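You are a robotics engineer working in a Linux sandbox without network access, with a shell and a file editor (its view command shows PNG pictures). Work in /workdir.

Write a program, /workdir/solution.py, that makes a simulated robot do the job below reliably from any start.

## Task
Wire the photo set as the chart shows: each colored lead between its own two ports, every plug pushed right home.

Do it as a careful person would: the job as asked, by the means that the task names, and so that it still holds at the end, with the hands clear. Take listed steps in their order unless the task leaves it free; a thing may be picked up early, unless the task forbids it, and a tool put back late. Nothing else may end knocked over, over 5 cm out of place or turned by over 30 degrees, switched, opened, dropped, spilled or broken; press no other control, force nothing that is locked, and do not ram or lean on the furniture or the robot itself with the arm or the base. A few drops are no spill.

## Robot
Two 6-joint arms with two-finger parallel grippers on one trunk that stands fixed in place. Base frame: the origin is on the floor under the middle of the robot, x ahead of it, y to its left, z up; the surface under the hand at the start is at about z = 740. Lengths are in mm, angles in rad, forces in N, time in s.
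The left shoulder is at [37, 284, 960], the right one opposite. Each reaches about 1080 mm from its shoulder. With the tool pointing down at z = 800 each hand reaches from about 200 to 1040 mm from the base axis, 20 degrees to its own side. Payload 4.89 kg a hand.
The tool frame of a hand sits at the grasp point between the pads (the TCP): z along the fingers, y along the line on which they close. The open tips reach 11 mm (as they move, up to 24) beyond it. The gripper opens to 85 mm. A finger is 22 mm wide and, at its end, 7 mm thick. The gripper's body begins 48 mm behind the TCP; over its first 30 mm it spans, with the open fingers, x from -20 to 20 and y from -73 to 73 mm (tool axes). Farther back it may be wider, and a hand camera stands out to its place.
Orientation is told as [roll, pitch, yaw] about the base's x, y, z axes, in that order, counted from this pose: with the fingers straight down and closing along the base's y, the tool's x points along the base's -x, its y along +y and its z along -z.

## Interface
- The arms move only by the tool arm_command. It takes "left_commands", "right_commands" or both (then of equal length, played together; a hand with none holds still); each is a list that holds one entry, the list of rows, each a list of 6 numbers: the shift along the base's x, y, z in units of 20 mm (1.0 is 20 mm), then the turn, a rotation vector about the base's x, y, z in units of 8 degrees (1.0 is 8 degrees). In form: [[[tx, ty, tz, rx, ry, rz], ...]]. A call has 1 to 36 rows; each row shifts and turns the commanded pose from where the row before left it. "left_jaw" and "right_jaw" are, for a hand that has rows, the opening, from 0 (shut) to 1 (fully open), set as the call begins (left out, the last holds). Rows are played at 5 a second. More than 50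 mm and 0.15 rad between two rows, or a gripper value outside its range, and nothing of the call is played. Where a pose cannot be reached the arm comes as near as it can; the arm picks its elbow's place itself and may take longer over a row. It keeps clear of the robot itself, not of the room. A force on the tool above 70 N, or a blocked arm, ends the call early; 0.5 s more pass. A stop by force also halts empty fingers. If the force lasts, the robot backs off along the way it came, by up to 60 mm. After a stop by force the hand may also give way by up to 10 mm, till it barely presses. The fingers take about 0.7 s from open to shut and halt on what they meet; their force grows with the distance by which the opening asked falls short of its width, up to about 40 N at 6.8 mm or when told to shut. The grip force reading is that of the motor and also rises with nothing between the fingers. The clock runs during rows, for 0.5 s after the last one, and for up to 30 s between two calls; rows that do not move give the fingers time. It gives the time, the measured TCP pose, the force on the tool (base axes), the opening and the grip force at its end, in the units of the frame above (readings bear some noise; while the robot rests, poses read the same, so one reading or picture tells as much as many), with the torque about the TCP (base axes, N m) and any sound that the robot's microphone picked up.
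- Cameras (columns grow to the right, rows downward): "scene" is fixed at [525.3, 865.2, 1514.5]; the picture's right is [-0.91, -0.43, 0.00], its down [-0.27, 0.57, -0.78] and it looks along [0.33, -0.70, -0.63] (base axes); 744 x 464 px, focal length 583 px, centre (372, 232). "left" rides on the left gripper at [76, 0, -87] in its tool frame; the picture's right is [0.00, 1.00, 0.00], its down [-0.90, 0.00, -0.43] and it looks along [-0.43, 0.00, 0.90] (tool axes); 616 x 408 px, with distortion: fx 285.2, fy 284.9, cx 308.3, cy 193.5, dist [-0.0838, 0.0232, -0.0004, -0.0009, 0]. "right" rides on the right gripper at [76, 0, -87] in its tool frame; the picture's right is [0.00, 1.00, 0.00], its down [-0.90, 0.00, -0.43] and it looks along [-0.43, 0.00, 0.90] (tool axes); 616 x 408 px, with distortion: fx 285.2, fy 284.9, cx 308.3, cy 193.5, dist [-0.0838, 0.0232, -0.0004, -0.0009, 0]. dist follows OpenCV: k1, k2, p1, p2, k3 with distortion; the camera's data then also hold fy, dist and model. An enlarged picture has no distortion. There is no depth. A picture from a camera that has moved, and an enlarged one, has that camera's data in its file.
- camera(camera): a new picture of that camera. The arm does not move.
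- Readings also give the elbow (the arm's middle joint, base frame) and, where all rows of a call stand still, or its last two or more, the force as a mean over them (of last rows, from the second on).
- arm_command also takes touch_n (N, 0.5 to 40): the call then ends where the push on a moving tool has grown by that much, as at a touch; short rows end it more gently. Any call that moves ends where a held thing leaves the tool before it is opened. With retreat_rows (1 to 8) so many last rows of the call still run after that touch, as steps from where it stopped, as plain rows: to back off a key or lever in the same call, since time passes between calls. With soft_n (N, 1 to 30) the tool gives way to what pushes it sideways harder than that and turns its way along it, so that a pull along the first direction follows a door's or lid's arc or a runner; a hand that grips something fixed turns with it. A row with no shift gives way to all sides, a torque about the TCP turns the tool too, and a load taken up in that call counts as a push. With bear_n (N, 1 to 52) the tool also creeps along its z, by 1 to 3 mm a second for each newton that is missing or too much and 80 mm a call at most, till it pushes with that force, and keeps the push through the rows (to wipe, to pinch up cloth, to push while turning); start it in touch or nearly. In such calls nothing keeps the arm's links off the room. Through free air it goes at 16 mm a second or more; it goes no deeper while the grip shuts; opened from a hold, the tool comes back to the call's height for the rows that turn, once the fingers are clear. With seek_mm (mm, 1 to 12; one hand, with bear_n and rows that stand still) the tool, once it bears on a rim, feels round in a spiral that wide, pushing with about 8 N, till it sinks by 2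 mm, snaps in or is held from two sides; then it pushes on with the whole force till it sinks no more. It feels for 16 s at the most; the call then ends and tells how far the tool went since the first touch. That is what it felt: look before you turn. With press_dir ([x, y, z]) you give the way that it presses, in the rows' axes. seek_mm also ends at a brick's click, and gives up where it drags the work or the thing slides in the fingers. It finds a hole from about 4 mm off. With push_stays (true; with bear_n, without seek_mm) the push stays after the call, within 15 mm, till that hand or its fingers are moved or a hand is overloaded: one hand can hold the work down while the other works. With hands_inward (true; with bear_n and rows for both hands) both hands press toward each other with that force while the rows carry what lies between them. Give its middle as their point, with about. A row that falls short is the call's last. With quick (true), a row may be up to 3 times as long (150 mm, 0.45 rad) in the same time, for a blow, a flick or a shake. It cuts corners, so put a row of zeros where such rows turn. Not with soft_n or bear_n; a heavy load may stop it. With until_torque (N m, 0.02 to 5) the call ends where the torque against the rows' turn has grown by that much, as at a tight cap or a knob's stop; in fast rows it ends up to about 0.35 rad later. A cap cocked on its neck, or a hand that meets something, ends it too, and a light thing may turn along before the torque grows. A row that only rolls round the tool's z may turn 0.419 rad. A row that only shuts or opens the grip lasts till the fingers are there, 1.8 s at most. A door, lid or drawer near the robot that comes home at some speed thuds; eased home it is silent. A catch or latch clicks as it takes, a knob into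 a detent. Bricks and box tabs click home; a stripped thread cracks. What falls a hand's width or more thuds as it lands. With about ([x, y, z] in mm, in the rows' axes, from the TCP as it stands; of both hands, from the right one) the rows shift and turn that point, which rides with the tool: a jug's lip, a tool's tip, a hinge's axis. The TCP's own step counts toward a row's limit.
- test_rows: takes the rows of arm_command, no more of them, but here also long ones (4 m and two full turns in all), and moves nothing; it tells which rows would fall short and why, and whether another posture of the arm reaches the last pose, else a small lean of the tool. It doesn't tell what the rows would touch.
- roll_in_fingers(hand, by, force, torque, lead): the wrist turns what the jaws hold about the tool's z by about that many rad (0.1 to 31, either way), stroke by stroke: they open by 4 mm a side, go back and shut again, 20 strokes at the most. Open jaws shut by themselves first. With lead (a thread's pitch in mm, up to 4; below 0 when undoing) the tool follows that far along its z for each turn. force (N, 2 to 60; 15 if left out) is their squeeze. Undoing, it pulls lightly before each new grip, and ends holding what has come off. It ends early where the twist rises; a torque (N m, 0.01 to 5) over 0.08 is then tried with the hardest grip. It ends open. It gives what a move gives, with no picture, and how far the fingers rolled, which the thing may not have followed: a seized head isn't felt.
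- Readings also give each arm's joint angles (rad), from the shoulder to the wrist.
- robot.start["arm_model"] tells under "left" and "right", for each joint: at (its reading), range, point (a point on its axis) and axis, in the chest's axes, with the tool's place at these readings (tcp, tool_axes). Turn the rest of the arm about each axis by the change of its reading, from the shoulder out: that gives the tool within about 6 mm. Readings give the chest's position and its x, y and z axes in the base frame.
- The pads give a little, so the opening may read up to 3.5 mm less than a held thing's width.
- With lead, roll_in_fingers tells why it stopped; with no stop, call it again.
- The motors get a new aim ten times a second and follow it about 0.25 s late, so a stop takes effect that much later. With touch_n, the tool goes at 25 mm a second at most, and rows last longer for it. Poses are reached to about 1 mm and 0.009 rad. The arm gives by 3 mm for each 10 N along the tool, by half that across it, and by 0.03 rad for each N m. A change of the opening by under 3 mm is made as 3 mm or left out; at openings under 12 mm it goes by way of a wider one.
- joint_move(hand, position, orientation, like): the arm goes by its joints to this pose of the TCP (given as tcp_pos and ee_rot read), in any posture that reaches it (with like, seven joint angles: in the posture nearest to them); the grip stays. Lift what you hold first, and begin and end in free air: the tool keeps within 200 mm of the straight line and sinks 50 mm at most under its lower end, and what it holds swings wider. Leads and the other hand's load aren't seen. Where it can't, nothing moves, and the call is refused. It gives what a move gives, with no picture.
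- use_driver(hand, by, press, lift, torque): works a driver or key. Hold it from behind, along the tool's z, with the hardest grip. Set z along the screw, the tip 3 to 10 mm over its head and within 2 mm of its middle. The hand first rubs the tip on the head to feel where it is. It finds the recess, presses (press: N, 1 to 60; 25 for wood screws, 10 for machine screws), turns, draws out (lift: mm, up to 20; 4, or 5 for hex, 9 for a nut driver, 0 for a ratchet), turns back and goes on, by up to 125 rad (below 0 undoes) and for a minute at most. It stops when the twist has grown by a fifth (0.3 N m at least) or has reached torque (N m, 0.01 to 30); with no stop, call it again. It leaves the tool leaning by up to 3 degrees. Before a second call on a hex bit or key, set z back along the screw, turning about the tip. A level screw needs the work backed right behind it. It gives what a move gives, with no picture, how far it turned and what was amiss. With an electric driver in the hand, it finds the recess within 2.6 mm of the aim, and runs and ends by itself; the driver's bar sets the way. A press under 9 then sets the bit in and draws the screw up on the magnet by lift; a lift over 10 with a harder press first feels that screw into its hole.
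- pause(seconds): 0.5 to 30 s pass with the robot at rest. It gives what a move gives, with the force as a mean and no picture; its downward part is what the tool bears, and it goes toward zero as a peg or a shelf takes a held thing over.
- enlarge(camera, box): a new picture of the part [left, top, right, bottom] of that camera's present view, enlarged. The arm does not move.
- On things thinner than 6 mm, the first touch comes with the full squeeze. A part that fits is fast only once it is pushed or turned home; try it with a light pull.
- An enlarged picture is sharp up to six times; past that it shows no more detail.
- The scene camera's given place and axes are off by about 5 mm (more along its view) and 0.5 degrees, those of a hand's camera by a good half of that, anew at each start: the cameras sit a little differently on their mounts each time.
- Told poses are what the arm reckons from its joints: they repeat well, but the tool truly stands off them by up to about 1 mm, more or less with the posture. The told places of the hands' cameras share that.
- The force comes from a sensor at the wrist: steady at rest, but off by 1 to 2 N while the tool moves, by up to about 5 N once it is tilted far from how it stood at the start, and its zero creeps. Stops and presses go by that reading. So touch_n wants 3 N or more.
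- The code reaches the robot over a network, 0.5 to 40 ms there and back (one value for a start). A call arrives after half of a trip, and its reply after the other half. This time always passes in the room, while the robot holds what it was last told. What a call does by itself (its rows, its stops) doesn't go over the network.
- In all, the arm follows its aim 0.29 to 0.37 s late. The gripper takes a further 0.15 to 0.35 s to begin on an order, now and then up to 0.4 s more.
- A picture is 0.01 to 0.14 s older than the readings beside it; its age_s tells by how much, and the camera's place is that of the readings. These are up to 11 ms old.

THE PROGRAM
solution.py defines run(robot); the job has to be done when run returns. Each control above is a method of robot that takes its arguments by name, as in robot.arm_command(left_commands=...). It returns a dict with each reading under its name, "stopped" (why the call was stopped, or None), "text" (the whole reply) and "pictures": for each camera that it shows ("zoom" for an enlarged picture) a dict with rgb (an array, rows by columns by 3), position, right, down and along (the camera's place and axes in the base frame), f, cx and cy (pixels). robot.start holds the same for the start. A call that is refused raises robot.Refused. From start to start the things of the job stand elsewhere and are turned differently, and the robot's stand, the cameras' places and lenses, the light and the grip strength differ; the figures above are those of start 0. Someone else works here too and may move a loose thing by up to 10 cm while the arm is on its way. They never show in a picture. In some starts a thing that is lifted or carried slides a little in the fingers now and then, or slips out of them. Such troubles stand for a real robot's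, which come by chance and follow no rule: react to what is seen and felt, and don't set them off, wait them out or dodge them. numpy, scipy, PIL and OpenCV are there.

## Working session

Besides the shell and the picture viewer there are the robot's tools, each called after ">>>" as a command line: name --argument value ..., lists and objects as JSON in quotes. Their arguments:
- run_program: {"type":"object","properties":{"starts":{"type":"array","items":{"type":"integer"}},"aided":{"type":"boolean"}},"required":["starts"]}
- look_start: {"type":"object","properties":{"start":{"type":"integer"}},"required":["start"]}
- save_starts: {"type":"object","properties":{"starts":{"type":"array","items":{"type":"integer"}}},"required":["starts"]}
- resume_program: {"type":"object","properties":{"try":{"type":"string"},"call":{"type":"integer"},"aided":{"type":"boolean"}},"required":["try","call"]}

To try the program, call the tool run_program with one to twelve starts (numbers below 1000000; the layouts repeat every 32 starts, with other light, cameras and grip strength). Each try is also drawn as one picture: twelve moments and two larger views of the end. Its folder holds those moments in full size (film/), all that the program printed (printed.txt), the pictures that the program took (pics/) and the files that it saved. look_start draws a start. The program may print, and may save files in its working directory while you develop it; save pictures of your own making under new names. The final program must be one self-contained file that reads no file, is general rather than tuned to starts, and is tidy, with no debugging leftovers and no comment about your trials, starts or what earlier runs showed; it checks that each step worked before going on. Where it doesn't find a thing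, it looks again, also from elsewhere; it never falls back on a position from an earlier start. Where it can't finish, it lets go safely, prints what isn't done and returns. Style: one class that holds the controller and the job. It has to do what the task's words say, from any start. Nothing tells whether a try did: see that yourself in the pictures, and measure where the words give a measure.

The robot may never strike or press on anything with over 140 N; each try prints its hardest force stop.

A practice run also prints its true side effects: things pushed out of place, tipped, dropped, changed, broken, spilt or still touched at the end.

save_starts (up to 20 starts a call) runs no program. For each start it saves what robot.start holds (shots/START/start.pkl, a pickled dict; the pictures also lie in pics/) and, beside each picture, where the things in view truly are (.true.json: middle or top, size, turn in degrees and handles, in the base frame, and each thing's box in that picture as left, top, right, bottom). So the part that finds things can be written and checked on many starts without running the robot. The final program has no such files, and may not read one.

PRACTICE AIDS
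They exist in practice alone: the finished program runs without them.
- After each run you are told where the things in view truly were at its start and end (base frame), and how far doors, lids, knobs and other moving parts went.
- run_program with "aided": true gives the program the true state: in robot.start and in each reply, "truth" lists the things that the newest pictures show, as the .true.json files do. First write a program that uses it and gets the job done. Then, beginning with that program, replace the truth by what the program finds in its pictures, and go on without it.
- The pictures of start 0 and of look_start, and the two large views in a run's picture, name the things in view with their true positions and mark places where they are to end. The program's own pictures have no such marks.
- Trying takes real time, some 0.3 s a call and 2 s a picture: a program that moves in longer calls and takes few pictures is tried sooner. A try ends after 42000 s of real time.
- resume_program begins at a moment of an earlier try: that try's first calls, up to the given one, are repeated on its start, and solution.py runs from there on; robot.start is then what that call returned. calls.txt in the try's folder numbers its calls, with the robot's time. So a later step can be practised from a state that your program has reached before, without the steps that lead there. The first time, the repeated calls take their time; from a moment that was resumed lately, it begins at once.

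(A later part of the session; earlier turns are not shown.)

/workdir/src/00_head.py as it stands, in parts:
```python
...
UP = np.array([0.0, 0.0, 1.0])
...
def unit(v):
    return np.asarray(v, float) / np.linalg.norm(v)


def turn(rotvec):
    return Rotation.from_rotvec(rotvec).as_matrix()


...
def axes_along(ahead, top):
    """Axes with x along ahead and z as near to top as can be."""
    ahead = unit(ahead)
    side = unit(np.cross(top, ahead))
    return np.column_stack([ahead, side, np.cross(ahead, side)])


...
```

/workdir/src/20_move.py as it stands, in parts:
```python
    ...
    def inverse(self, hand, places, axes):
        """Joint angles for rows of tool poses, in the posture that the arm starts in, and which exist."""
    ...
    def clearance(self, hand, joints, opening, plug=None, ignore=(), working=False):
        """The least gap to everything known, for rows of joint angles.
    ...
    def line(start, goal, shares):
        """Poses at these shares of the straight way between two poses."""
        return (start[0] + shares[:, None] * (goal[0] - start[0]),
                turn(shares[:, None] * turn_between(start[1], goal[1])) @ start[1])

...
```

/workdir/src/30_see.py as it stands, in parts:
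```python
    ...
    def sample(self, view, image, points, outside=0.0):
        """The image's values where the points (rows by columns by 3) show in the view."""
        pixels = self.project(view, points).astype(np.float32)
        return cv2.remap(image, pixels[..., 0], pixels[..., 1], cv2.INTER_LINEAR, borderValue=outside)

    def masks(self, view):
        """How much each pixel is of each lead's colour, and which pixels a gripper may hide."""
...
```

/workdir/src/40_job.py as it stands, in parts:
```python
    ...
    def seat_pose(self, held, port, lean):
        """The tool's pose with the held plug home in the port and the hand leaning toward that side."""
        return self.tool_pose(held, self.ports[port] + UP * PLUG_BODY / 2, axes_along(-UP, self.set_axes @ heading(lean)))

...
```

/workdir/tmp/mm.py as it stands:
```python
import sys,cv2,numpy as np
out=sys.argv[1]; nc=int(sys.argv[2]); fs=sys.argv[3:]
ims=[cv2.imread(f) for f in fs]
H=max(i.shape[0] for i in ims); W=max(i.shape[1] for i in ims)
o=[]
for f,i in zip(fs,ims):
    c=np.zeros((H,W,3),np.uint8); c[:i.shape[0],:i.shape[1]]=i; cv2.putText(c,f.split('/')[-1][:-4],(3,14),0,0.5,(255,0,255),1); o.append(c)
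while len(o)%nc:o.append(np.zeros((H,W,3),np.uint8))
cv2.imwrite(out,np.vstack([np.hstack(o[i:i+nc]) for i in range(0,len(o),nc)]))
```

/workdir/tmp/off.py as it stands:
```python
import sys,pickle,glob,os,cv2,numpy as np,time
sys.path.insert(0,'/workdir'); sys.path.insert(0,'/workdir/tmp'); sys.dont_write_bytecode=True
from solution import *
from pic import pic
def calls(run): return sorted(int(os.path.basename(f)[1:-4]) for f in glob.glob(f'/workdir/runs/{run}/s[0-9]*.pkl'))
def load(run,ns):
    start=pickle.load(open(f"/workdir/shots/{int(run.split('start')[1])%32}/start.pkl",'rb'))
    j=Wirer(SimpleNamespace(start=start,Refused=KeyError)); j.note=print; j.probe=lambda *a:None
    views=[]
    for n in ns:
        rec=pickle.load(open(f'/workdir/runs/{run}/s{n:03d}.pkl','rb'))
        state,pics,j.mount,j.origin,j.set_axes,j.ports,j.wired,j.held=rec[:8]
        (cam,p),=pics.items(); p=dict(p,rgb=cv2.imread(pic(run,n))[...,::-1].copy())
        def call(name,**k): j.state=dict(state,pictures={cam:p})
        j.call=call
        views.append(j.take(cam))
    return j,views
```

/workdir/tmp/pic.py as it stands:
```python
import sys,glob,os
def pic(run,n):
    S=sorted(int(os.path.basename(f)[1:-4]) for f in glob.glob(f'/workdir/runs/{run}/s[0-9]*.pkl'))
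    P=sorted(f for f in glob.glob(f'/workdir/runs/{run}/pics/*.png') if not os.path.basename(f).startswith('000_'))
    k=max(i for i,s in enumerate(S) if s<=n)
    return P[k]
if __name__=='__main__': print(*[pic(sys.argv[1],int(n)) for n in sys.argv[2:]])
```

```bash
open('/workdir/src/00_head.py','w').write(s)
s=open('/workdir/src/90_dev.py').read()
s=s.replace("dict(self.wired), self.held),","dict(self.wired), self.held, self.standing, self.loose, self.cords, self.failures),")
s=s.replace('''    def note(self, *words):
''','''    def note(self, *words):
        self.tags[words[0] if words[0] != "TROUBLE" else " ".join(words[1:])[:50]] += 1
''').replace("        self.n = 0\n","        self.n = 0\n        self.tags = Counter()\n")
s=s.replace('''    job.note("end cpu"''','''    print({k: v for k, v in job.tags.items() if k.strip().split()[0] not in ("origin", "loose", "plan", "close", "grip", "press", "truth", "check", "lay")})
    job.note("end cpu"''')
open('/workdir/src/90_dev.py','w').write(s)
s=open('/workdir/tmp/resume.py').read()
s=s.replace("state, pics, mount, origin, set_axes, ports, wired, held = pickle","state, pics, mount, origin, set_axes, ports, wired, held, *more = pickle")
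s=s.replace("    return job","    if more: job.standing, job.loose, job.cords, job.failures = more\n    return job")
open('/workdir/tmp/resume.py','w').write(s)
E
sed -i 's/SimpleNamespace(start=start)/SimpleNamespace(start=start,Refused=KeyError)/' tmp/off.py
./build.sh; python3 --version; cat > tmp/tpl.py <<'E'
from off import *
run,n,colour=sys.argv[1],int(sys.argv[2]),sys.argv[3]
j,views=load(run,[c for c in calls(run) if c<=n][-3:])
j.park=lambda h:None
t=time.time()
for c in WIRING:
    j.cords[c]=j.find_cord(views,c)
    if j.open_ports(c): j.loose[c]=j.find_plugs(views,c)
print('see',time.time()-t,[(c,[j.in_set(p.centre).round() for p in j.loose[c]],len(j.cords[c]),len(j.cord_handles(c))) for c in WIRING])
t=time.time()
port=j.open_ports(colour)[0]
if j.loose[colour]: print('regrip',j.regrip_needed(j.loose[colour][0],port))
j.plan(j.loose[colour],port); print('plan',time.time()-t); t=time.time()
j.pick=lambda g:None; j.lay_down=lambda h:None
j.shift_lead(colour); print('shift',time.time()-t); t=time.time()
j.loose[colour]=[]; j.shift_lead(colour); print('shift',time.time()-t); t=time.time()
E
cd tmp; python3 tpl.py 013_start0 20 red;python3 tpl.py 013_start0 233 yellow; python3 tpl.py 013_start2 20 red;  python3 tpl.py 013_start1 186 yellow
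```

```text
Python 3.13.15
see 4.59839129447937 [('yellow', [array([-12., 177.,   6.]), array([ 41., 169.,   7.])], 26, 0), ('green', [], 0, 0), ('red', [array([ -84., -177.,    7.]), array([-138., -172.,    7.])], 99, 12), ('blue', [array([   6., -227.,    7.]), array([  60., -229.,    7.])], 142, 15)]
regrip False
plan battery ('red', 'right', 38, 1) open 36.0 lean 270.0 cost 2.5295183828033663 0.0
plan 0.20060515403747559
shift ('red', 'right', 78, 1) (18.0, 13.0) [ -83.69 -177.39    6.62] 36.0 0.06666666666666667
shift 0.2175302505493164
shift ('red', 'right', 90, 1) (4.0, 4.0) [ -92.87 -260.01    2.  ] 22.0 4.379836711281797
shift 0.4878861904144287
see 0.8183572292327881 [('yellow', [array([ 45., 165.,   7.])], 211, 13), ('green', [], 308, 6), ('red', [], 61, 0), ('blue', [], 10, 0)]
regrip False
plan dimmer LAMP A ('yellow', 'left', 66, -1) open 31.0 lean 187.50000000000003 cost 4.618046427092294 3.946253114299422
plan 0.10440897941589355
shift ('yellow', 'left', 78, 1) (13.0, 13.0) [ 44.56 165.09   6.62] 31.0 0.1871475581302236
shift 0.09907364845275879
shift ('yellow', 'left', 90, 1) (4.0, 4.0) [ 47.01 163.41   2.  ] 22.0 10.709919015816626
shift 0.6673457622528076
see 5.665454864501953 [('yellow', [array([ 55., 150.,  17.]), array([  3., 157.,  20.])], 30, 0), ('green', [], 0, 0), ('red', [array([ -88., -212.,    7.]), array([-142., -211.,    7.])], 125, 7), ('blue', [array([  49., -247.,    7.]), array([  -2., -230.,    7.])], 152, 14)]
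regrip True
plan 0.24982190132141113
shift ('red', 'right', 78, 1) (18.0, 13.0) [ -88.06 -212.41    6.83] 36.0 0.06666666666666667
shift 0.23047280311584473
shift ('red', 'right', 90, 1) (4.0, 4.0) [ -90.33 -272.1     2.  ] 22.0 4.026509332348924
shift 0.29456472396850586
see 1.0895984172821045 [('yellow', [array([94., 88.,  7.]), array([125., 140.,   6.])], 154, 5), ('green', [], 225, 0), ('red', [], 0, 0), ('blue', [], 0, 0)]
regrip False
plan 0.09867525100708008
shift ('yellow', 'left', 90, 1) (4.0, 4.0) [ 68.06 122.2   48.25] 22.0 5.698063192486549
shift 0.46587538719177246
shift ('yellow', 'left', 90, -1) (4.0, 4.0) [ 68.06 122.2   48.25] 22.0 10.601190754692256
shift 0.22193098068237305
```

>>> run_program --starts '[1,2,6,7]' --aided true

```text
start 1: the program ran to its end; ended at 930 s after 388 calls; force stops 1, the hardest at 70 N; side effects: none; picture: runs/017_start1/film.png
truly, at the start (base frame, mm): yellow lead middle [826.0, 288.0, 743.0]; yellow plug middle [829.0, 172.0, 746.0], turned 168.0 degrees; yellow plug middle [881.0, 160.0, 746.0], turned 171.0 degrees; green lead middle [796.0, 361.0, 742.0]; green plug middle [774.0, 226.0, 746.0], turned -177.0 degrees; green plug middle [828.0, 229.0, 747.0], turned -178.0 degrees; red lead middle [630.0, -310.0, 742.0]; red plug middle [649.0, -176.0, 746.0], turned -20.0 degrees; red plug middle [700.0, -194.0, 746.0], turned -20.0 degrees; blue lead middle [802.0, -302.0, 742.0]; blue plug middle [796.0, -166.0, 746.0], turned -9.0 degrees; blue plug middle [850.0, -174.0, 746.0], turned -9.0 degrees
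truly, at the end (base frame, mm): yellow lead middle [799.0, 200.0, 813.0]; yellow plug middle [914.0, 229.0, 785.0], turned 125.0 degrees; yellow plug middle [788.0, 102.0, 785.0], turned 135.0 degrees; green lead middle [849.0, 147.0, 827.0]; green plug middle [787.0, 53.0, 785.0], turned 127.0 degrees; green plug middle [897.0, 70.0, 784.0], turned 120.0 degrees; red lead middle [870.0, -74.0, 788.0]; red plug middle [788.0, 6.0, 785.0], turned 179.0 degrees; red plug middle [913.0, -85.0, 785.0], turned 179.0 degrees; blue lead middle [828.0, -161.0, 808.0]; blue plug middle [915.0, -220.0, 784.0], turned 22.0 degrees; blue plug middle [788.0, -42.0, 784.0], turned 90.0 degrees
open: []
{'shift': 2, '  call': 7, 'touch': 1, "green something is in the fingers' way": 1, 'green the left hand did not arrive: stopped in row': 2, 'TROUBLE in recover': 1, 'seek': 1}

start 2: the program ran to its end; ended at 991 s after 390 calls; force stops 0; side effects: none; picture: runs/017_start2/film.png
truly, at the start (base frame, mm): yellow lead middle [895.0, 419.0, 742.0]; yellow plug middle [843.0, 294.0, 746.0], turned 169.0 degrees; yellow plug middle [896.0, 283.0, 746.0], turned 169.0 degrees; green lead middle [738.0, 480.0, 742.0]; green plug middle [770.0, 347.0, 746.0], turned -155.0 degrees; green plug middle [819.0, 370.0, 746.0], turned -155.0 degrees; red lead middle [719.0, -209.0, 742.0]; red plug middle [696.0, -75.0, 746.0], turned -2.0 degrees; red plug middle [750.0, -77.0, 746.0], turned -2.0 degrees; blue lead middle [823.0, -231.0, 742.0]; blue plug middle [838.0, -95.0, 746.0], turned -18.0 degrees; blue plug middle [889.0, -112.0, 746.0], turned -18.0 degrees
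truly, at the end (base frame, mm): yellow lead middle [927.0, 227.0, 816.0]; yellow plug middle [965.0, 329.0, 784.0], turned 159.0 degrees; yellow plug middle [838.0, 202.0, 784.0], turned -128.0 degrees; green lead middle [928.0, 242.0, 824.0]; green plug middle [838.0, 154.0, 784.0], turned -8.0 degrees; green plug middle [947.0, 170.0, 784.0], turned 143.0 degrees; red lead middle [862.0, 21.0, 763.0]; red plug middle [851.0, 104.0, 784.0], turned -47.0 degrees; red plug middle [840.0, 137.0, 780.0], turned 75.0 degrees; blue lead middle [823.0, -231.0, 742.0]; blue plug middle [838.0, -95.0, 746.0], turned -18.0 degrees; sample mug middle [1083.0, 152.0, 830.0], turned -70.0 degrees

    ~~~~~~~~~^^^^^^^^^^^^^
  File "solution.py", line 389, in park
    self.travel(hand, (place, TOOL_DOWN))
    ~~~~~~~~~~~^^^^^^^^^^^^^^^^^^^^^^^^^^
  File "solution.py", line 350, in travel
    raise RuntimeError(f"no clear way for the {hand} hand")
RuntimeError: no clear way for the right hand

{'shift': 5, 'TROUBLE withdraw': 24, 'red the plug did not stay in dimmer POWER': 2, 'red the fingers did not close on the plug': 2, 'red the plug has moved': 2}

start 6: the program ran to its end; ended at 1876 s after 780 calls; force stops 0; side effects: none; picture: runs/017_start6/film.png
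truly, at the start (base frame, mm): yellow lead middle [828.0, 371.0, 742.0]; yellow plug middle [768.0, 249.0, 746.0], turned 165.0 degrees; yellow plug middle [820.0, 235.0, 746.0], turned 165.0 degrees; green lead middle [714.0, 289.0, 742.0]; green plug middle [646.0, 171.0, 746.0], turned 162.0 degrees; green plug middle [697.0, 154.0, 746.0], turned 162.0 degrees; red lead middle [763.0, -289.0, 742.0]; red plug middle [723.0, -159.0, 746.0], turned 6.0 degrees; red plug middle [776.0, -154.0, 746.0], turned 6.0 degrees; blue lead middle [775.0, -193.0, 749.0]; blue plug middle [674.0, -101.0, 746.0], turned 32.0 degrees; blue plug middle [720.0, -72.0, 746.0], turned 32.0 degrees
truly, at the end (base frame, mm): yellow lead middle [887.0, 137.0, 857.0]; yellow plug middle [915.0, 230.0, 784.0], turned 165.0 degrees; yellow plug middle [788.0, 102.0, 784.0], turned -150.0 degrees; green lead middle [863.0, 128.0, 856.0]; green plug middle [897.0, 70.0, 784.0], turned 143.0 degrees; green plug middle [788.0, 54.0, 784.0], turned 180.0 degrees; red lead middle [867.0, -35.0, 793.0]; red plug middle [913.0, -85.0, 785.0], turned 179.0 degrees; red plug middle [788.0, 6.0, 785.0], turned 179.0 degrees; blue lead middle [840.0, -166.0, 762.0]; blue plug middle [726.0, -163.0, 749.0], turned 30.0 degrees; blue plug middle [734.0, -71.0, 746.0], turned 59.0 degrees
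open: ['dimmer LAMP B', 'right lamp']
{'shift': 5, '  call': 1, 'seek': 1, 'red the fingers did not close on the plug': 2, 'blue the fingers did not close on the plug': 15}

start 7: the program ran to its end; ended at 581 s after 245 calls; force stops 0; side effects: none; picture: runs/017_start7/film.png
truly, at the start (base frame, mm): yellow lead middle [789.0, 361.0, 743.0]; yellow plug middle [798.0, 221.0, 746.0], turned -169.0 degrees; yellow plug middle [842.0, 242.0, 746.0], turned -176.0 degrees; green lead middle [737.0, 360.0, 743.0]; green plug middle [680.0, 248.0, 746.0], turned 177.0 degrees; green plug middle [727.0, 216.0, 746.0], turned 165.0 degrees; red lead middle [727.0, -234.0, 742.0]; red plug middle [680.0, -121.0, 746.0], turned 29.0 degrees; red plug middle [727.0, -95.0, 746.0], turned 29.0 degrees; blue lead middle [775.0, -336.0, 742.0]; blue plug middle [777.0, -200.0, 746.0], turned -12.0 degrees; blue plug middle [830.0, -211.0, 746.0], turned -12.0 degrees
truly, at the end (base frame, mm): yellow lead middle [864.0, 167.0, 875.0]; yellow plug middle [788.0, 102.0, 784.0], turned 83.0 degrees; yellow plug middle [915.0, 230.0, 784.0], turned 158.0 degrees; green lead middle [860.0, 130.0, 869.0]; green plug middle [789.0, 54.0, 785.0], turned 90.0 degrees; green plug middle [897.0, 70.0, 784.0], turned 143.0 degrees; red lead middle [868.0, -72.0, 788.0]; red plug middle [788.0, 5.0, 785.0], turned -180.0 degrees; red plug middle [913.0, -85.0, 785.0], turned 180.0 degrees; blue lead middle [834.0, -171.0, 802.0]; blue plug middle [789.0, -42.0, 785.0], turned -180.0 degrees; blue plug middle [915.0, -221.0, 784.0], turned 22.0 degrees
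open: []
{}
```

```bash
cd /workdir; grep -v -E "check|close|truth hover" runs/017_start1/log.txt | cut -c1-170 | head -48
```

```text
[14 t22] origin [789.21  29.83 739.91]
[21 t36]   loose yellow [ 41. 147.   6.] dir -100 tilt [-0.  2.] (13.0, 13.0) fit 0.95 True
[21 t36]   loose yellow [ 93. 136.   6.] dir -98 tilt [-1.  1.] (13.0, 13.0) fit 0.94 True
[21 t36] plan left lamp ('yellow', 'left', 52, 1) open 31.0 lean 210.0 cost 2.95 1.6
[26 t54] grip 13.3 42.3 [ 0.14 -0.   -0.02]
[38 t76] press [-1.39  0.8 ] 8.3:1 6.2:4 5.1:9 3.6:13 0.3:13 snap -0.1:19 -0.2:26
[48 t98]   loose yellow [ 93. 136.   6.] dir -100 tilt [-1.  1.] (13.0, 13.0) fit 0.95 True
[48 t98] plan dimmer LAMP A ('yellow', 'left', 72, -1) open 31.0 lean 232.5 cost 4.8 4.61
[48 t98] shift ('yellow', 'left', 78, 1) (13.0, 13.0) [ 93.35 135.96   6.41] 31.0 0.07
[53 t116] grip 13.3 42.0 [ 0.29 -0.   -0.68]
[54 t119] lay down [-100.02  203.6    28.99] 1.07
[66 t158]   loose yellow [-93. 202.   7.] dir -133 tilt [-2.  1.] (13.0, 13.0) fit 0.86 True
[66 t158] plan dimmer LAMP A ('yellow', 'left', 38, 1) open 31.0 lean 225.0 cost 1.32 1.3
[71 t174] grip 13.3 42.1 [ 0.18 -0.    0.  ]
[86 t204]   call None snap stopped in row 3 (left hand): the force on the tool passed its limit at 70 N (the readings
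[86 t204] press [-1.6  -0.27] 8.9:2 7.1:6 5.7:12 5.3:17 4.8:23 2.3:27 2.1:33 2.0:40 1.8:47 -3.0:4 snap
[95 t224]   loose green [-15. 202.   6.] dir -87 tilt [-0.  4.] (13.0, 13.0) fit 0.83 True
[95 t224]   loose green [ 42. 205.   6.] dir -85 tilt [0. 4.] (13.0, 13.0) fit 0.78 True
[95 t224] plan turntable ('green', 'left', 38, 1) open 31.0 lean 232.5 cost 1.68 1.38
[99 t238]   call 5 None stopped in row 7 (left hand): the force on the tool changed by as much as was asked; the c
[99 t238] touch [ 0.88 -0.08  7.64]
[99 t238] TROUBLE green something is in the fingers' way
[121 t284]   loose green [ 43. 206.   6.] dir -85 tilt [-0.  3.] (13.0, 13.0) fit 0.81 True
[121 t284]   loose green [-12. 202.   6.] dir -86 tilt [-1.  4.] (13.0, 13.0) fit 0.73 True
[121 t284] plan turntable ('green', 'left', 45, 1) open 31.0 lean 210.0 cost 1.82 1.36
[126 t300] grip 12.9 40.9 [0.2  0.   0.01]
[137 t326] press [-0.53  0.62] 9.2:3 7.9:6 6.3:10 2.1:10 snap 2.0:17 1.9:23
[147 t346]   loose green [-18. 189.   6.] dir -152 tilt [-0.  2.] (13.0, 13.0) fit 0.81 True
[147 t346] plan dimmer MOTOR ('green', 'left', 52, 1) open 31.0 lean 210.0 cost 1.51 1.49
[152 t362] grip 13.3 39.2 [ 0.38 -0.   -0.71]
[154 t373]   call 10 None stopped in row 12 (left hand): the force on the tool changed by as much as was asked; the 
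[155 t380] TROUBLE green the left hand did not arrive: stopped in row 12 (left hand): the force on the to
[156 t380]   truth lost off(plug axes) [ 3.07  0.42 -1.15] tilt 92 yaw 118.0
[156 t380] lay down [-50.   205.84  28.98] 0.41
[158 t385]   call 5 None stopped in row 2 (left hand): the force on the tool changed by as much as was asked; the c
[181 t430]   loose green [-48. 191.  11.] dir -168 tilt [-36.   9.] (13.0, 13.0) fit 0.83 False
[181 t430] plan dimmer MOTOR ('green', 'left', 45, 1) open 31.0 lean 180.0 cost 2.22 1.95
[186 t445] grip 13.3 41.7 [-0.64 -0.    0.  ]
[188 t455]   call 10 None stopped in row 8 (left hand): the force on the tool changed by as much as was asked; the c
[189 t462] TROUBLE green the left hand did not arrive: stopped in row 8 (left hand): the force on the too
[190 t462]   truth lost off(plug axes) [-0.89  0.47 -0.38] tilt 73 yaw 95.0
[190 t462] lay down [-93.46 211.47  26.8 ] 0.9
[191 t466]   call 10 None stopped in row 7 (left hand): the force on the tool changed by as much as was asked; the c
[192 t469] TROUBLE in recover the left hand did not arrive: stopped in row 7 (left hand): the force on the tool changed by as much as was asked; the commanded pose now li
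[194 t474]   call 5 None stopped in row 5 (left hand): the force on the tool changed by as much as was asked; the c
[217 t518]   loose green [-50. 184.  10.] dir -174 tilt [-34.   5.] (13.0, 13.0) fit 0.82 False
[217 t518] plan dimmer MOTOR ('green', 'left', 38, 1) open 31.0 lean 217.5 cost 2.63 2.32
[222 t533] grip 12.9 41.9 [ 0.15 -0.   -0.31]
```

```bash
cd /workdir; grep -v -E "check|close|truth hover" runs/017_start1/log.txt | cut -c1-170 | sed -n 49,58p; grep "truth hover" runs/017_start1/log.txt; grep -h check runs/017_start7/log.txt; python3 tmp/mm.py tmp/v.png 3 $(python3 tmp/pic.py 017_start1 74 93 95 97 143 147 156 190 217)
```

```text
[231 t555] press [-0.59  0.42] 9.7:2 9.6:9 9.6:16 9.6:22
[233 t556]   truth rim off(plug axes) [0.28 0.22 5.05] tilt 1 yaw 127.0
[234 t563] seek [1.11 1.52 4.86] None [1.7, 1.4, -4.6] stopped in row 3 (left hand): it sank and bears again, or is held from two sides; the commanded pose is now the mea
[240 t570] press [1.31 1.52] 4.9:7 4.6:14 3.8:19 -0.1:20 snap -0.1:26 -0.2:34
[251 t595]   loose red [ -89. -229.    7.] dir 70 tilt [0. 1.] (18.0, 13.0) fit 0.92 True
[251 t595]   loose red [-140. -211.    7.] dir 70 tilt [-0.  2.] (18.0, 13.0) fit 0.74 True
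[251 t595] plan battery ('red', 'right', 38, 1) open 36.0 lean 270.0 cost 2.43 0.0
[256 t614] grip 18.0 42.0 [ 0.41 -0.    0.13]
[268 t643] press [-0.4  -0.09] 9.7:2 8.0:7 7.5:14 5.6:17 1.4:16 snap 1.4:23 1.2:28
[278 t665]   loose red [-121. -195.    6.] dir -174 tilt [-0.  0.] (18.0, 13.0) fit 0.78 True
[29 t65]   truth hover off(plug axes) [-0.29  0.46  0.12] tilt 3 yaw 120.0
[74 t189]   truth hover off(plug axes) [1.13 0.24 1.  ] tilt 6 yaw 135.0
[129 t316]   truth hover off(plug axes) [ 2.58 -0.19  1.33] tilt 0 yaw 120.0
[225 t547]   truth hover off(plug axes) [0.61 0.22 5.09] tilt 1 yaw 127.0
[259 t631]   truth hover off(plug axes) [ 1.   -0.29 -0.14] tilt 1 yaw 179.0
[286 t698]   truth hover off(plug axes) [ 1.72 -0.35  0.26] tilt 0 yaw 179.0
[313 t761]   truth hover off(plug axes) [ 1.64 -0.37  0.54] tilt 1 yaw 22.0
[359 t878]   truth hover off(plug axes) [1.19 0.35 0.92] tilt 0 yaw 90.0
[237 t563] check left lamp True -0.39 0.91
[237 t563] check dimmer LAMP A True 0.32 0.94
[237 t563] check turntable True -0.82 0.9
[237 t563] check dimmer MOTOR True 0.89 0.9
[244 t576] check battery True 0.22 0.91
[244 t576] check dimmer POWER True 0.47 0.9
[244 t576] check right lamp True 1.16 0.94
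[244 t576] check dimmer LAMP B True 2.18 0.92
```

View /workdir/tmp/v.png

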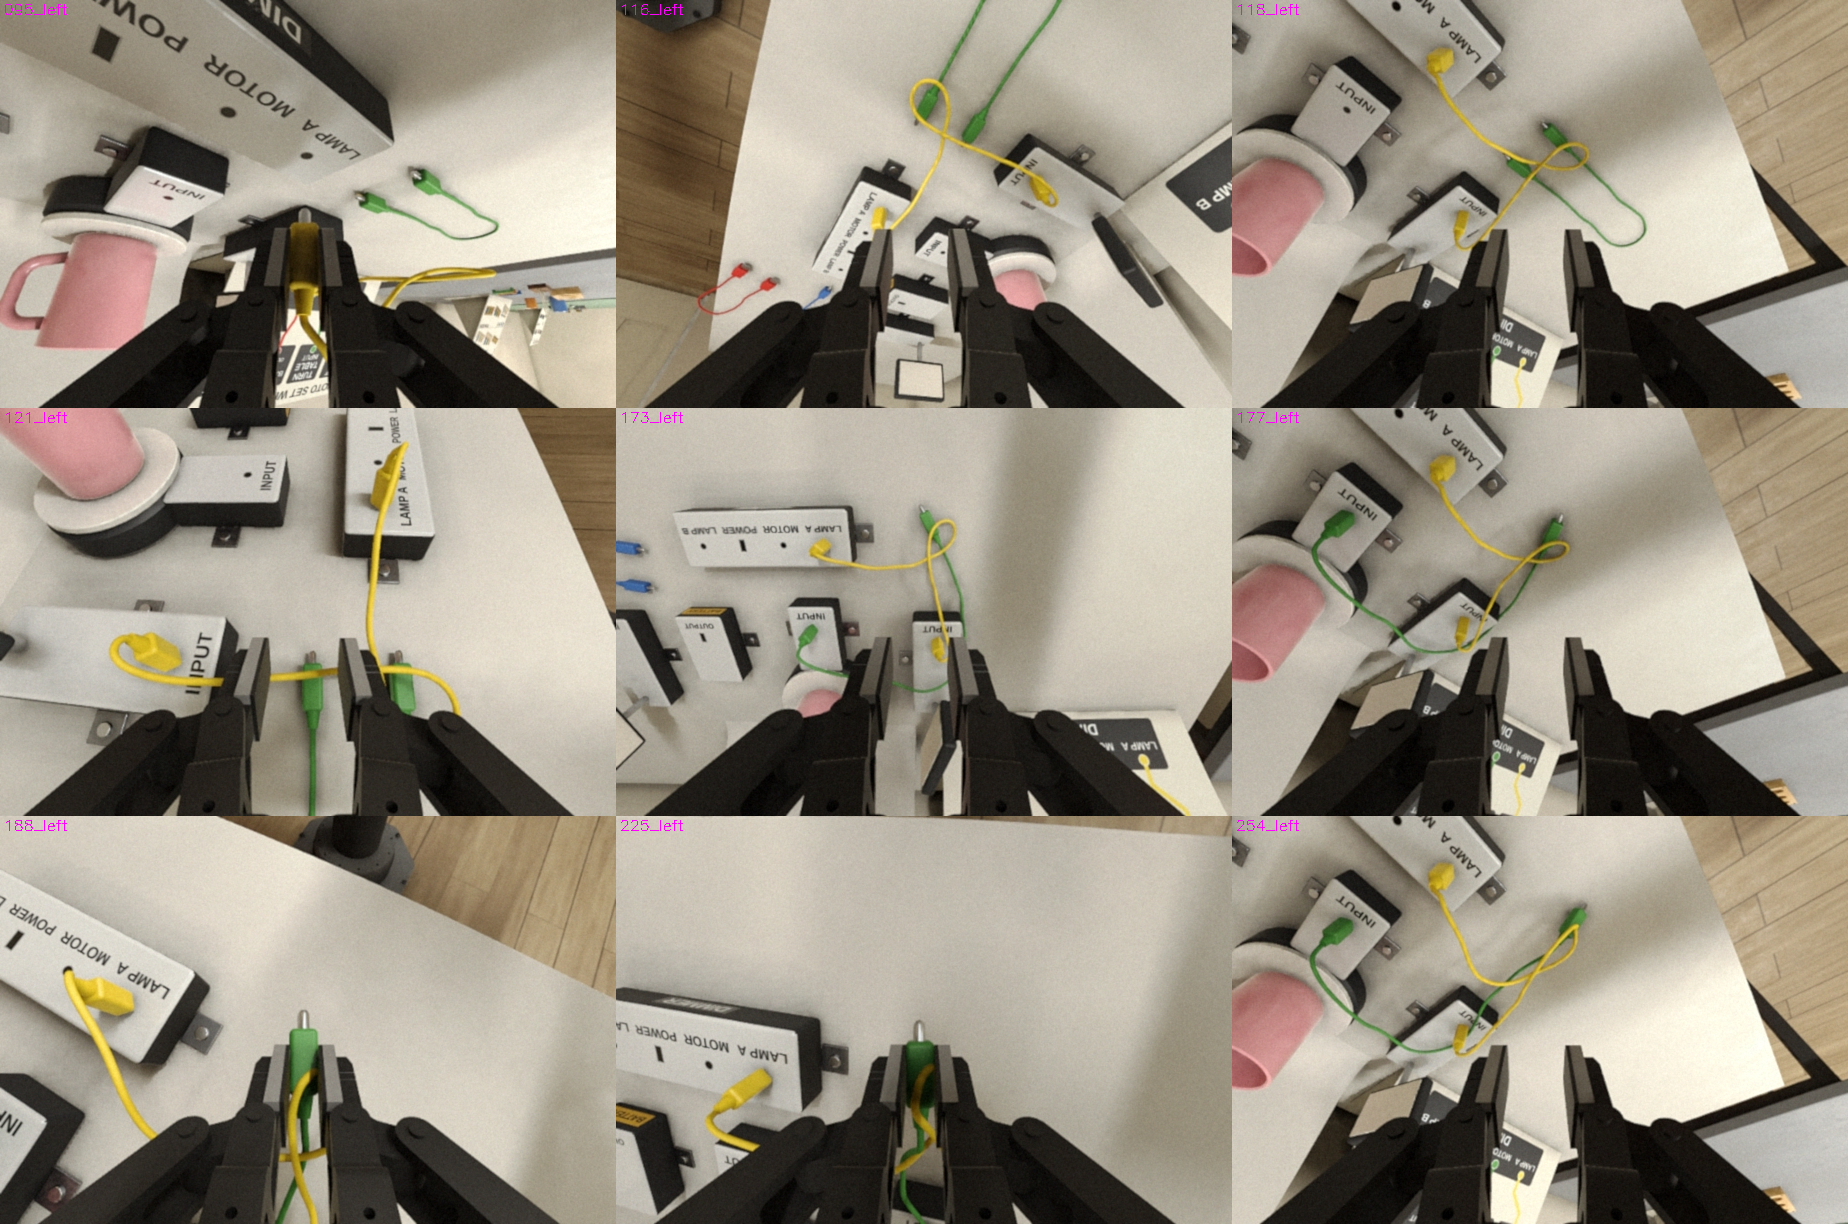

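```bash
cd /workdir; grep -v -E "truth hover|withdraw" runs/017_start2/log.txt | awk '/loose red/{f=1} f' | grep -v -E "check (left|right|turn|dimmer [LM]|batt)" | cut -c1-150 | head -32; echo; awk '/loose red/{f=1} f' runs/017_start6/log.txt | grep -v -E "check|truth hover" | cut -c1-150 | head -50
```

```text
[149 t360]   loose red [ -88. -212.    7.] dir 88 tilt [0. 0.] (18.0, 13.0) fit 0.9 True
[149 t360]   loose red [-142. -211.    7.] dir 88 tilt [-0.  1.] (18.0, 13.0) fit 0.72 True
[149 t360] plan dimmer POWER ('red', 'right', 38, 1) open 36.0 lean 270.0 cost 1.24 0.0
[151 t372] close [751.27 -83.54 746.48] [ 0.01 -1.37 -0.37] [-0.   -0.01  0.01] fit 0.97 True
[154 t379] grip 17.9 44.1 [-0.66 -0.    0.66]
[162 t402] press [0.11 0.06] 10.5:2 10.5:5 10.4:11
[179 t454] check dimmer POWER False None None
[179 t454] TROUBLE red the plug did not stay in dimmer POWER
[193 t479] check dimmer POWER False None None
[199 t488]   loose red [-142. -190.    7.] dir -155 tilt [0. 0.] (18.0, 13.0) fit 0.72 True
[199 t488] shift ('red', 'left', 78, 1) (18.0, 13.0) [-141.98 -189.52    6.63] 36.0 0.07
[202 t518] close [699.32 -59.86 746.48] [ 1.86 -0.69 -0.13] [ 0. -0.  0.] fit 0.98 True
[205 t524] grip 17.9 43.6 [ 0.36 -0.   -0.18]
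[206 t528] lay down [ -97.02 -198.28   28.52] 0.89
[219 t560]   loose red [-106. -205.    7.] dir -118 tilt [-0.  0.] (18.0, 13.0) fit 0.82 True
[220 t566] plan dimmer POWER ('red', 'left', 45, 1) open 36.0 lean 90.0 cost 2.72 0.3
[222 t591] close [734.4  -75.62 746.48] [ 1.3  -1.05 -0.3 ] [-0.  0. -0.] fit 0.98 True
[225 t598] grip 17.9 44.0 [ 0.06 -0.    0.39]
[234 t623] press [ 0.26 -0.18] 10.4:0 9.9:4 9.8:8 9.9:14
[251 t656] check dimmer POWER False None None
[251 t656] TROUBLE red the plug did not stay in dimmer POWER
[265 t680] check dimmer POWER False None None
[271 t689]   loose red [-19. -45.  44.] dir 63 tilt [-9. -5.] (18.0, 13.0) fit 0.96 False
[272 t696] plan dimmer POWER ('red', 'left', 38, 1) open 36.0 lean 90.0 cost 3.19 0.0
[274 t716] close [822.09  85.96 784.97] [0.96 0.37 0.71] [-0.01 -0.03 -0.01] fit 0.98 False
[277 t723] grip 17.9 43.5 [ 0.67  0.   -0.22]
[286 t740] press [ 0.16 -0.47] 10.2:0 8.3:1 8.2:6 8.1:10
[303 t773] check dimmer POWER False 2.47 0.67
[309 t782]   loose red [ -8. -29.  56.] dir -121 tilt [-44. -20.] (13.0, 18.0) fit 0.83 False
[309 t782] shift ('red', 'right', 78, 1) (13.0, 18.0) [ -7.92 -29.28  55.83] 36.0 2.17
[311 t794] close [831.44 104.07 794.47] [-0.31  3.2  -1.34] [-0.09  0.11 -0.05] fit 0.52 False
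[314 t801] grip 0.0 35.1 [-1.    0.    0.21]

[172 t430]   loose red [ -12. -190.    9.] dir 98 tilt [1. 3.] (13.0, 18.0) fit 0.86 True
[172 t430]   loose red [ -63. -195.    9.] dir 94 tilt [-0.  6.] (13.0, 18.0) fit 0.71 True
[172 t430] plan battery ('red', 'right', 38, 1) open 31.0 lean 180.0 cost 1.75 0.15
[174 t442] close [ 724.47 -166.63  749.11] [ 0.2  -1.73  0.08] [ 0.01 -0.11 -0.02] fit 0.74 True
[177 t448] grip 18.0 39.0 [-0.26  0.   -0.08]
[177 t448] TROUBLE red the fingers did not close on the plug
[200 t494]   loose red [ -12. -190.    9.] dir 98 tilt [1. 3.] (13.0, 18.0) fit 0.86 True
[200 t494]   loose red [ -62. -195.    7.] dir 90 tilt [-0. -3.] (18.0, 13.0) fit 0.72 True
[200 t494] plan battery ('red', 'right', 45, 1) open 31.0 lean 180.0 cost 4.13 2.56
[200 t494] shift ('red', 'left', 90, -1) (18.0, 13.0) [ -62.39 -194.6     6.56] 36.0 0.74
[203 t529] close [ 725.75 -165.9   746.61] [ 0.5  -1.25 -0.06] [0.   0.05 0.01] fit 0.81 True
[206 t535] grip 18.0 38.8 [-0.22  0.   -0.39]
[207 t538] lay down [-100.   -198.78   26.89] 1.27
[220 t570]   loose red [ -98. -200.    9.] dir 85 tilt [-0. -0.] (13.0, 18.0) fit 0.64 True
[220 t570]   loose red [ -13. -193.    8.] dir 101 tilt [ -1. -10.] (13.0, 18.0) fit 0.6 True
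[220 t570] plan battery ('red', 'right', 45, 1) open 31.0 lean 180.0 cost 3.36 0.7
[222 t581] close [ 688.45 -170.45  749.11] [-0.74 -0.6   0.03] [0.   0.   0.03] fit 0.76 True
[225 t587] grip 18.0 38.6 [-0.01 -0.   -0.77]
[225 t587] TROUBLE red the fingers did not close on the plug
[248 t633]   loose red [ -99. -197.    6.] dir 87 tilt [-0.  3.] (18.0, 13.0) fit 0.66 True
[248 t633] plan battery ('red', 'right', 38, 1) open 36.0 lean 270.0 cost 3.94 1.41
[250 t645] close [ 687.91 -167.14  746.61] [-0.62 -0.7   0.09] [ 0.   -0.04  0.01] fit 0.78 True
[253 t652] grip 18.0 38.4 [-0.13  0.   -0.24]
[264 t680] press [-0.14  0.13] 9.3:2 7.5:6 5.7:11 0.9:10 snap 0.6:15 0.6:21
[274 t703]   loose red [  11. -172.    6.] dir -170 tilt [-0. -1.] (18.0, 13.0) fit 0.95 True
[274 t703] shift ('red', 'right', 78, 1) (18.0, 13.0) [  11.26 -172.43    6.44] 36.0 0.07
[276 t712] close [ 798.97 -142.57  746.61] [-0.01  0.18  0.06] [-0.02 -0.   -0.  ] fit 0.98 True
[279 t719] grip 18.0 39.1 [-0.25  0.   -0.28]
[280 t722] lay down [ -55.95 -199.98   28.49] 0.86
[292 t754]   loose red [ -60. -199.    6.] dir -167 tilt [-0.  0.] (18.0, 13.0) fit 0.95 True
[292 t754] plan dimmer POWER ('red', 'right', 52, 1) open 36.0 lean 270.0 cost 5.4 1.85
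[294 t764] close [ 727.65 -169.55  746.61] [-0.01 -0.17  0.06] [-0.    0.01  0.  ] fit 0.98 True
[297 t770] grip 18.0 39.1 [ 0.12 -0.   -0.28]
[309 t796] press [-0.5  -0.29] 9.0:1 7.5:6 6.4:12 4.5:15 4.4:23 -0.1:21 snap -0.1:29
[319 t820]   loose blue [ -49. -103.    7.] dir 154 tilt [-0. -2.] (13.0, 13.0) fit 0.93 True
[319 t820]   loose blue [  60. -216.    7.] dir 111 tilt [ 0. -6.] (13.0, 13.0) fit 0.92 True
[319 t820] plan right lamp ('blue', 'right', 72, -1) open 31.0 lean 255.0 cost 7.06 6.05
[319 t820] shift ('blue', 'right', 105, 1) (13.0, 13.0) [  59.91 -215.83    6.66] 31.0 0.83
[321 t830] close [ 847.41 -187.1   746.61] [-0.06 -0.77 -0.16] [-0.04  0.1   0.  ] fit 0.95 True
[324 t837] grip 12.7 38.3 [-0.19 -0.   -0.01]
[325 t840] lay down [ -63.73 -193.6    28.59] 0.61
[337 t875]   loose blue [ -56. -196.    7.] dir 120 tilt [-0.  1.] (13.0, 13.0) fit 0.96 True
[337 t875]   loose blue [ -49. -103.    7.] dir 153 tilt [-0. -2.] (13.0, 13.0) fit 0.93 True
[337 t875] plan right lamp ('blue', 'right', 38, 1) open 31.0 lean 120.0 cost 1.02 0.0
[339 t885] close [ 731.1  -166.08  746.61] [-0.36  0.11 -0.73] [ 0.01 -0.01 -0.  ] fit 0.97 True
[342 t891] grip 18.3 39.3 [ 0.29  0.   -0.36]
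[342 t891] TROUBLE blue the fingers did not close on the plug
[365 t939]   loose blue [ -56. -196.    7.] dir 120 tilt [-0.  1.] (13.0, 13.0) fit 0.96 True
[365 t939]   loose blue [ -49. -103.    7.] dir 153 tilt [-0. -2.] (13.0, 13.0) fit 0.93 True
[365 t939] plan right lamp ('blue', 'right', 45, 1) open 31.0 lean 135.0 cost 1.4 0.3
```

```bash
cd /workdir; grep -E "withdraw" runs/017_start2/log.txt | head -8 | cut -c1-120; python3 tmp/mm.py tmp/v.png 3 $(python3 tmp/pic.py 017_start6 168 172 174 337 339 365) runs/017_start2/film/11*.png $(python3 tmp/pic.py 017_start2 179 303)
```

```text
[165 t408] TROUBLE withdraw 0 None no clear way for the right hand
[165 t408] TROUBLE withdraw 0 15 no clear way for the right hand
[165 t408] TROUBLE withdraw 1.2 25 no clear way for the right hand
[165 t408] TROUBLE withdraw -1.2 25 no clear way for the right hand
[165 t408] TROUBLE withdraw 2.4 40 no clear way for the right hand
[165 t408] TROUBLE withdraw -2.4 40 no clear way for the right hand
[316 t804] TROUBLE withdraw 0 None no clear way for the right hand
[316 t804] TROUBLE withdraw 0 15 no clear way for the right hand
```

View /workdir/tmp/v.png

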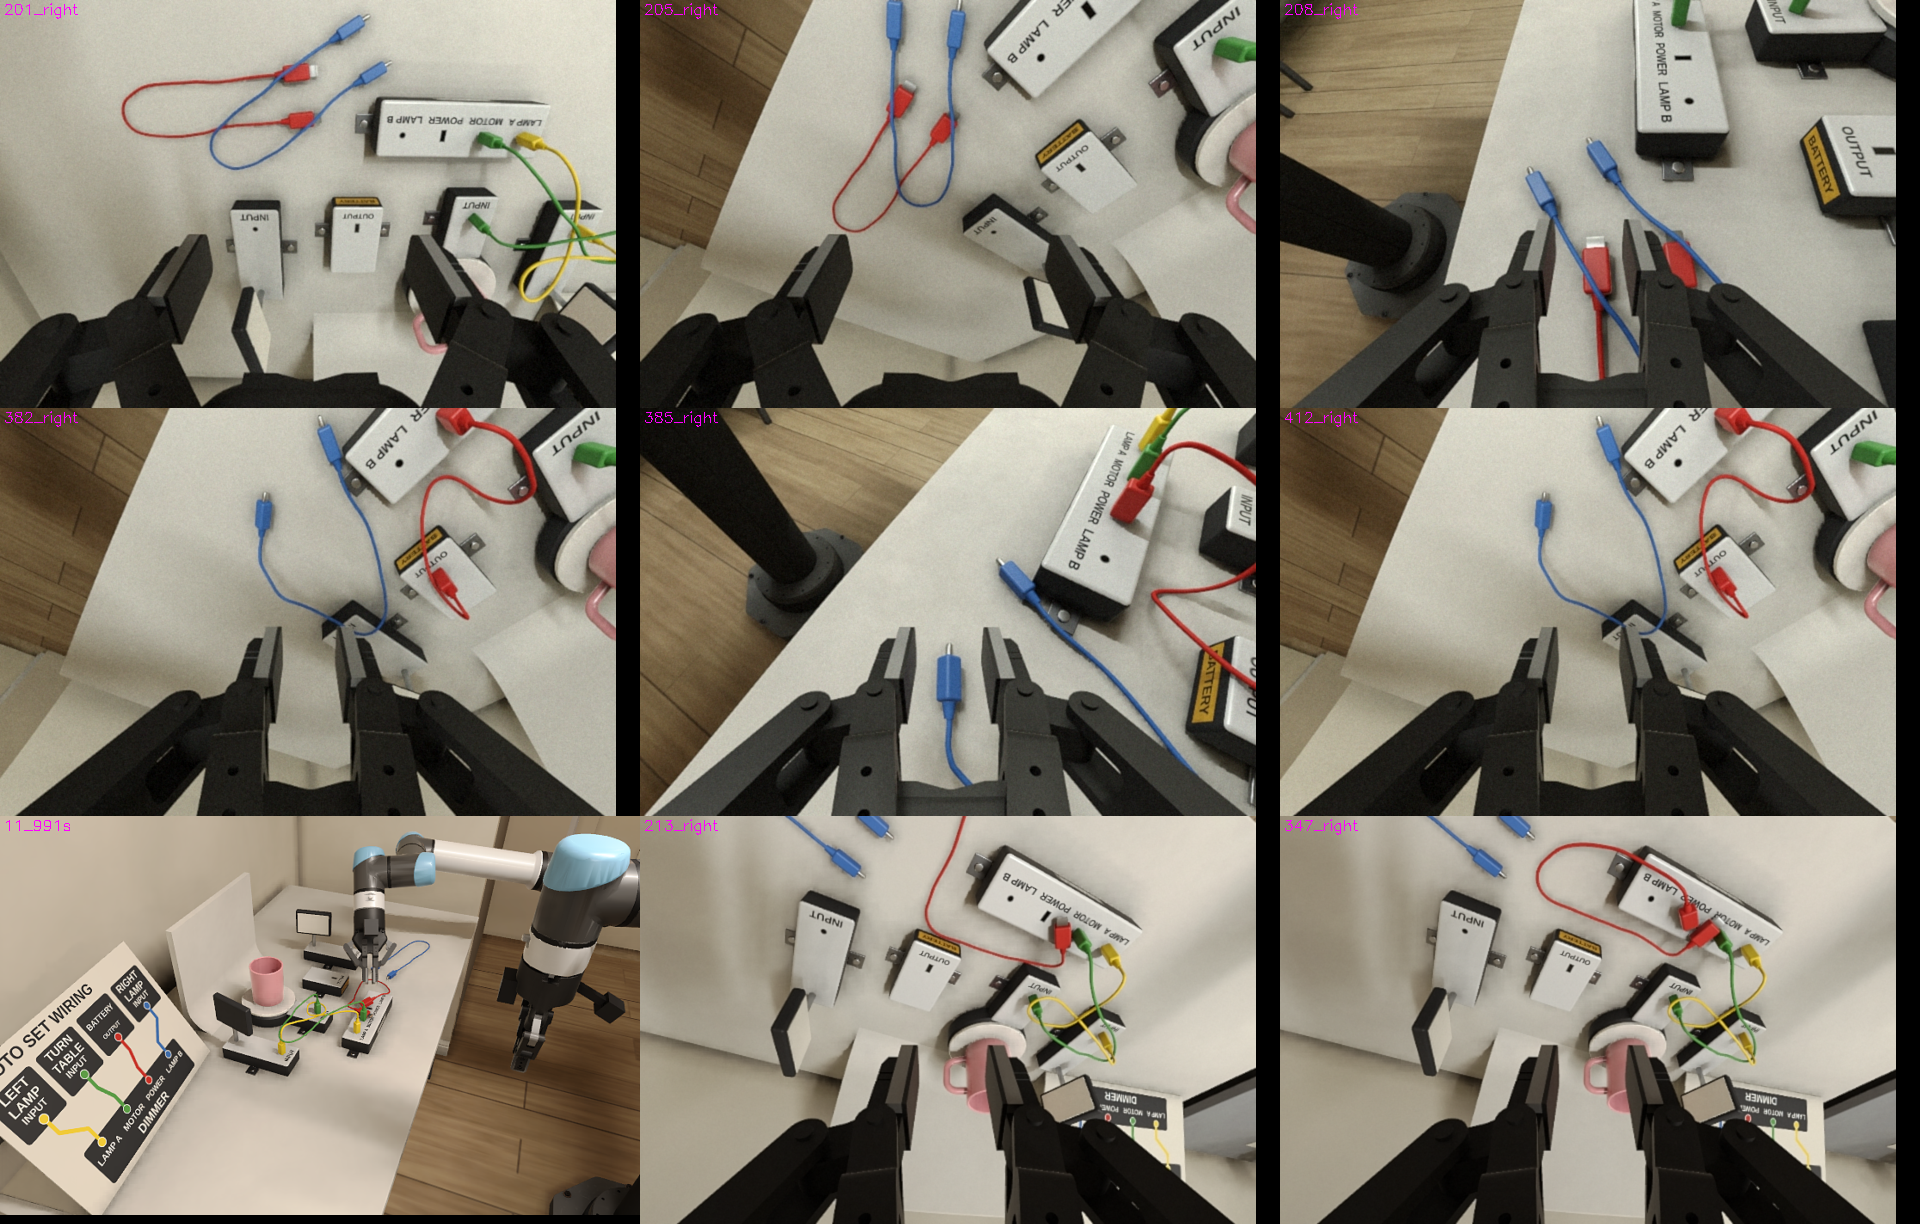

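```bash
cd /workdir/tmp; cat > t2.py <<'E'
from off import *
j,v=load('017_start2',[157]); h='right'; held=j.held[h]; j.held[h]=None
seat,tool=j.seat_pose(held,'dimmer POWER',1.5*np.pi); p=seat+9*UP-40*tool[:,2]
q,e=j.inverse(h,p[None],tool[None]); print(q,e,j.clearance(h,q,30))
lean=np.cross(tool[:,2],-UP); up=turn(unit(lean)*np.arccos(-tool[2,2]))@tool
for sw in (0,1.2,-1.2):
    g=(np.r_[(p-40*unit(p*(1,1,0)))[:2],970],turn(UP*sw)@up)
    P,A=j.line((p,tool),g,np.linspace(0,1,9)); q,e=j.inverse(h,P,A); print(e,j.clearance(h,q,30),q[:,2],q[-1])
j,views=load('017_start6',[216,218,220])
out=[]
for g in ([-99,-198,7],[-12,-192,7]):
    c=j.origin+np.array(g); row=[]
    for vw in views:
        t=np.arange(-36,36,.25); grid=np.stack(np.meshgrid(t,t),-1); ax=axes_along(c-vw.at,-vw.axes[:,1]); pts=c+grid@ax[:,1:].T
        row+= [j.sample(vw,vw.rgb,pts)[...,::-1], np.uint8(255*np.dstack([j.sample(vw,j.masks(vw)['red'],pts)]*3))]
    out.append(np.hstack(row))
cv2.imwrite('v.png',np.vstack(out))
E
python3 t2.py
```

```text
[[ 0.25  1.08  0.87  2.14  0.93 -1.26]] [ True] [44.73]
[ True  True  True  True  True  True  True  True False] [ 44.73  60.11  75.19  83.27  93.2  104.42 116.77 129.99 143.87] [0.87 0.84 0.8  0.76 0.7  0.62 0.53 0.41 0.22] [ 0.42  1.15  0.22  1.37  1.57 -1.15]
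[ True  True  True  True  True  True  True False False] [ 44.73  59.34  71.04  78.36  88.06  99.69 112.62 126.43 140.57] [0.87 0.79 0.69 0.6  0.5  0.4  0.31 0.24 0.22] [ 0.42  1.15  0.22  1.37  1.57 -2.35]
[ True  True  True  True  True  True  True  True False] [ 44.73  59.34  73.98  81.7   91.38 102.45 114.53 127.34 140.74] [0.87 0.9  0.91 0.89 0.84 0.77 0.66 0.5  0.22] [0.42 1.15 0.22 1.37 1.57 0.05]
```

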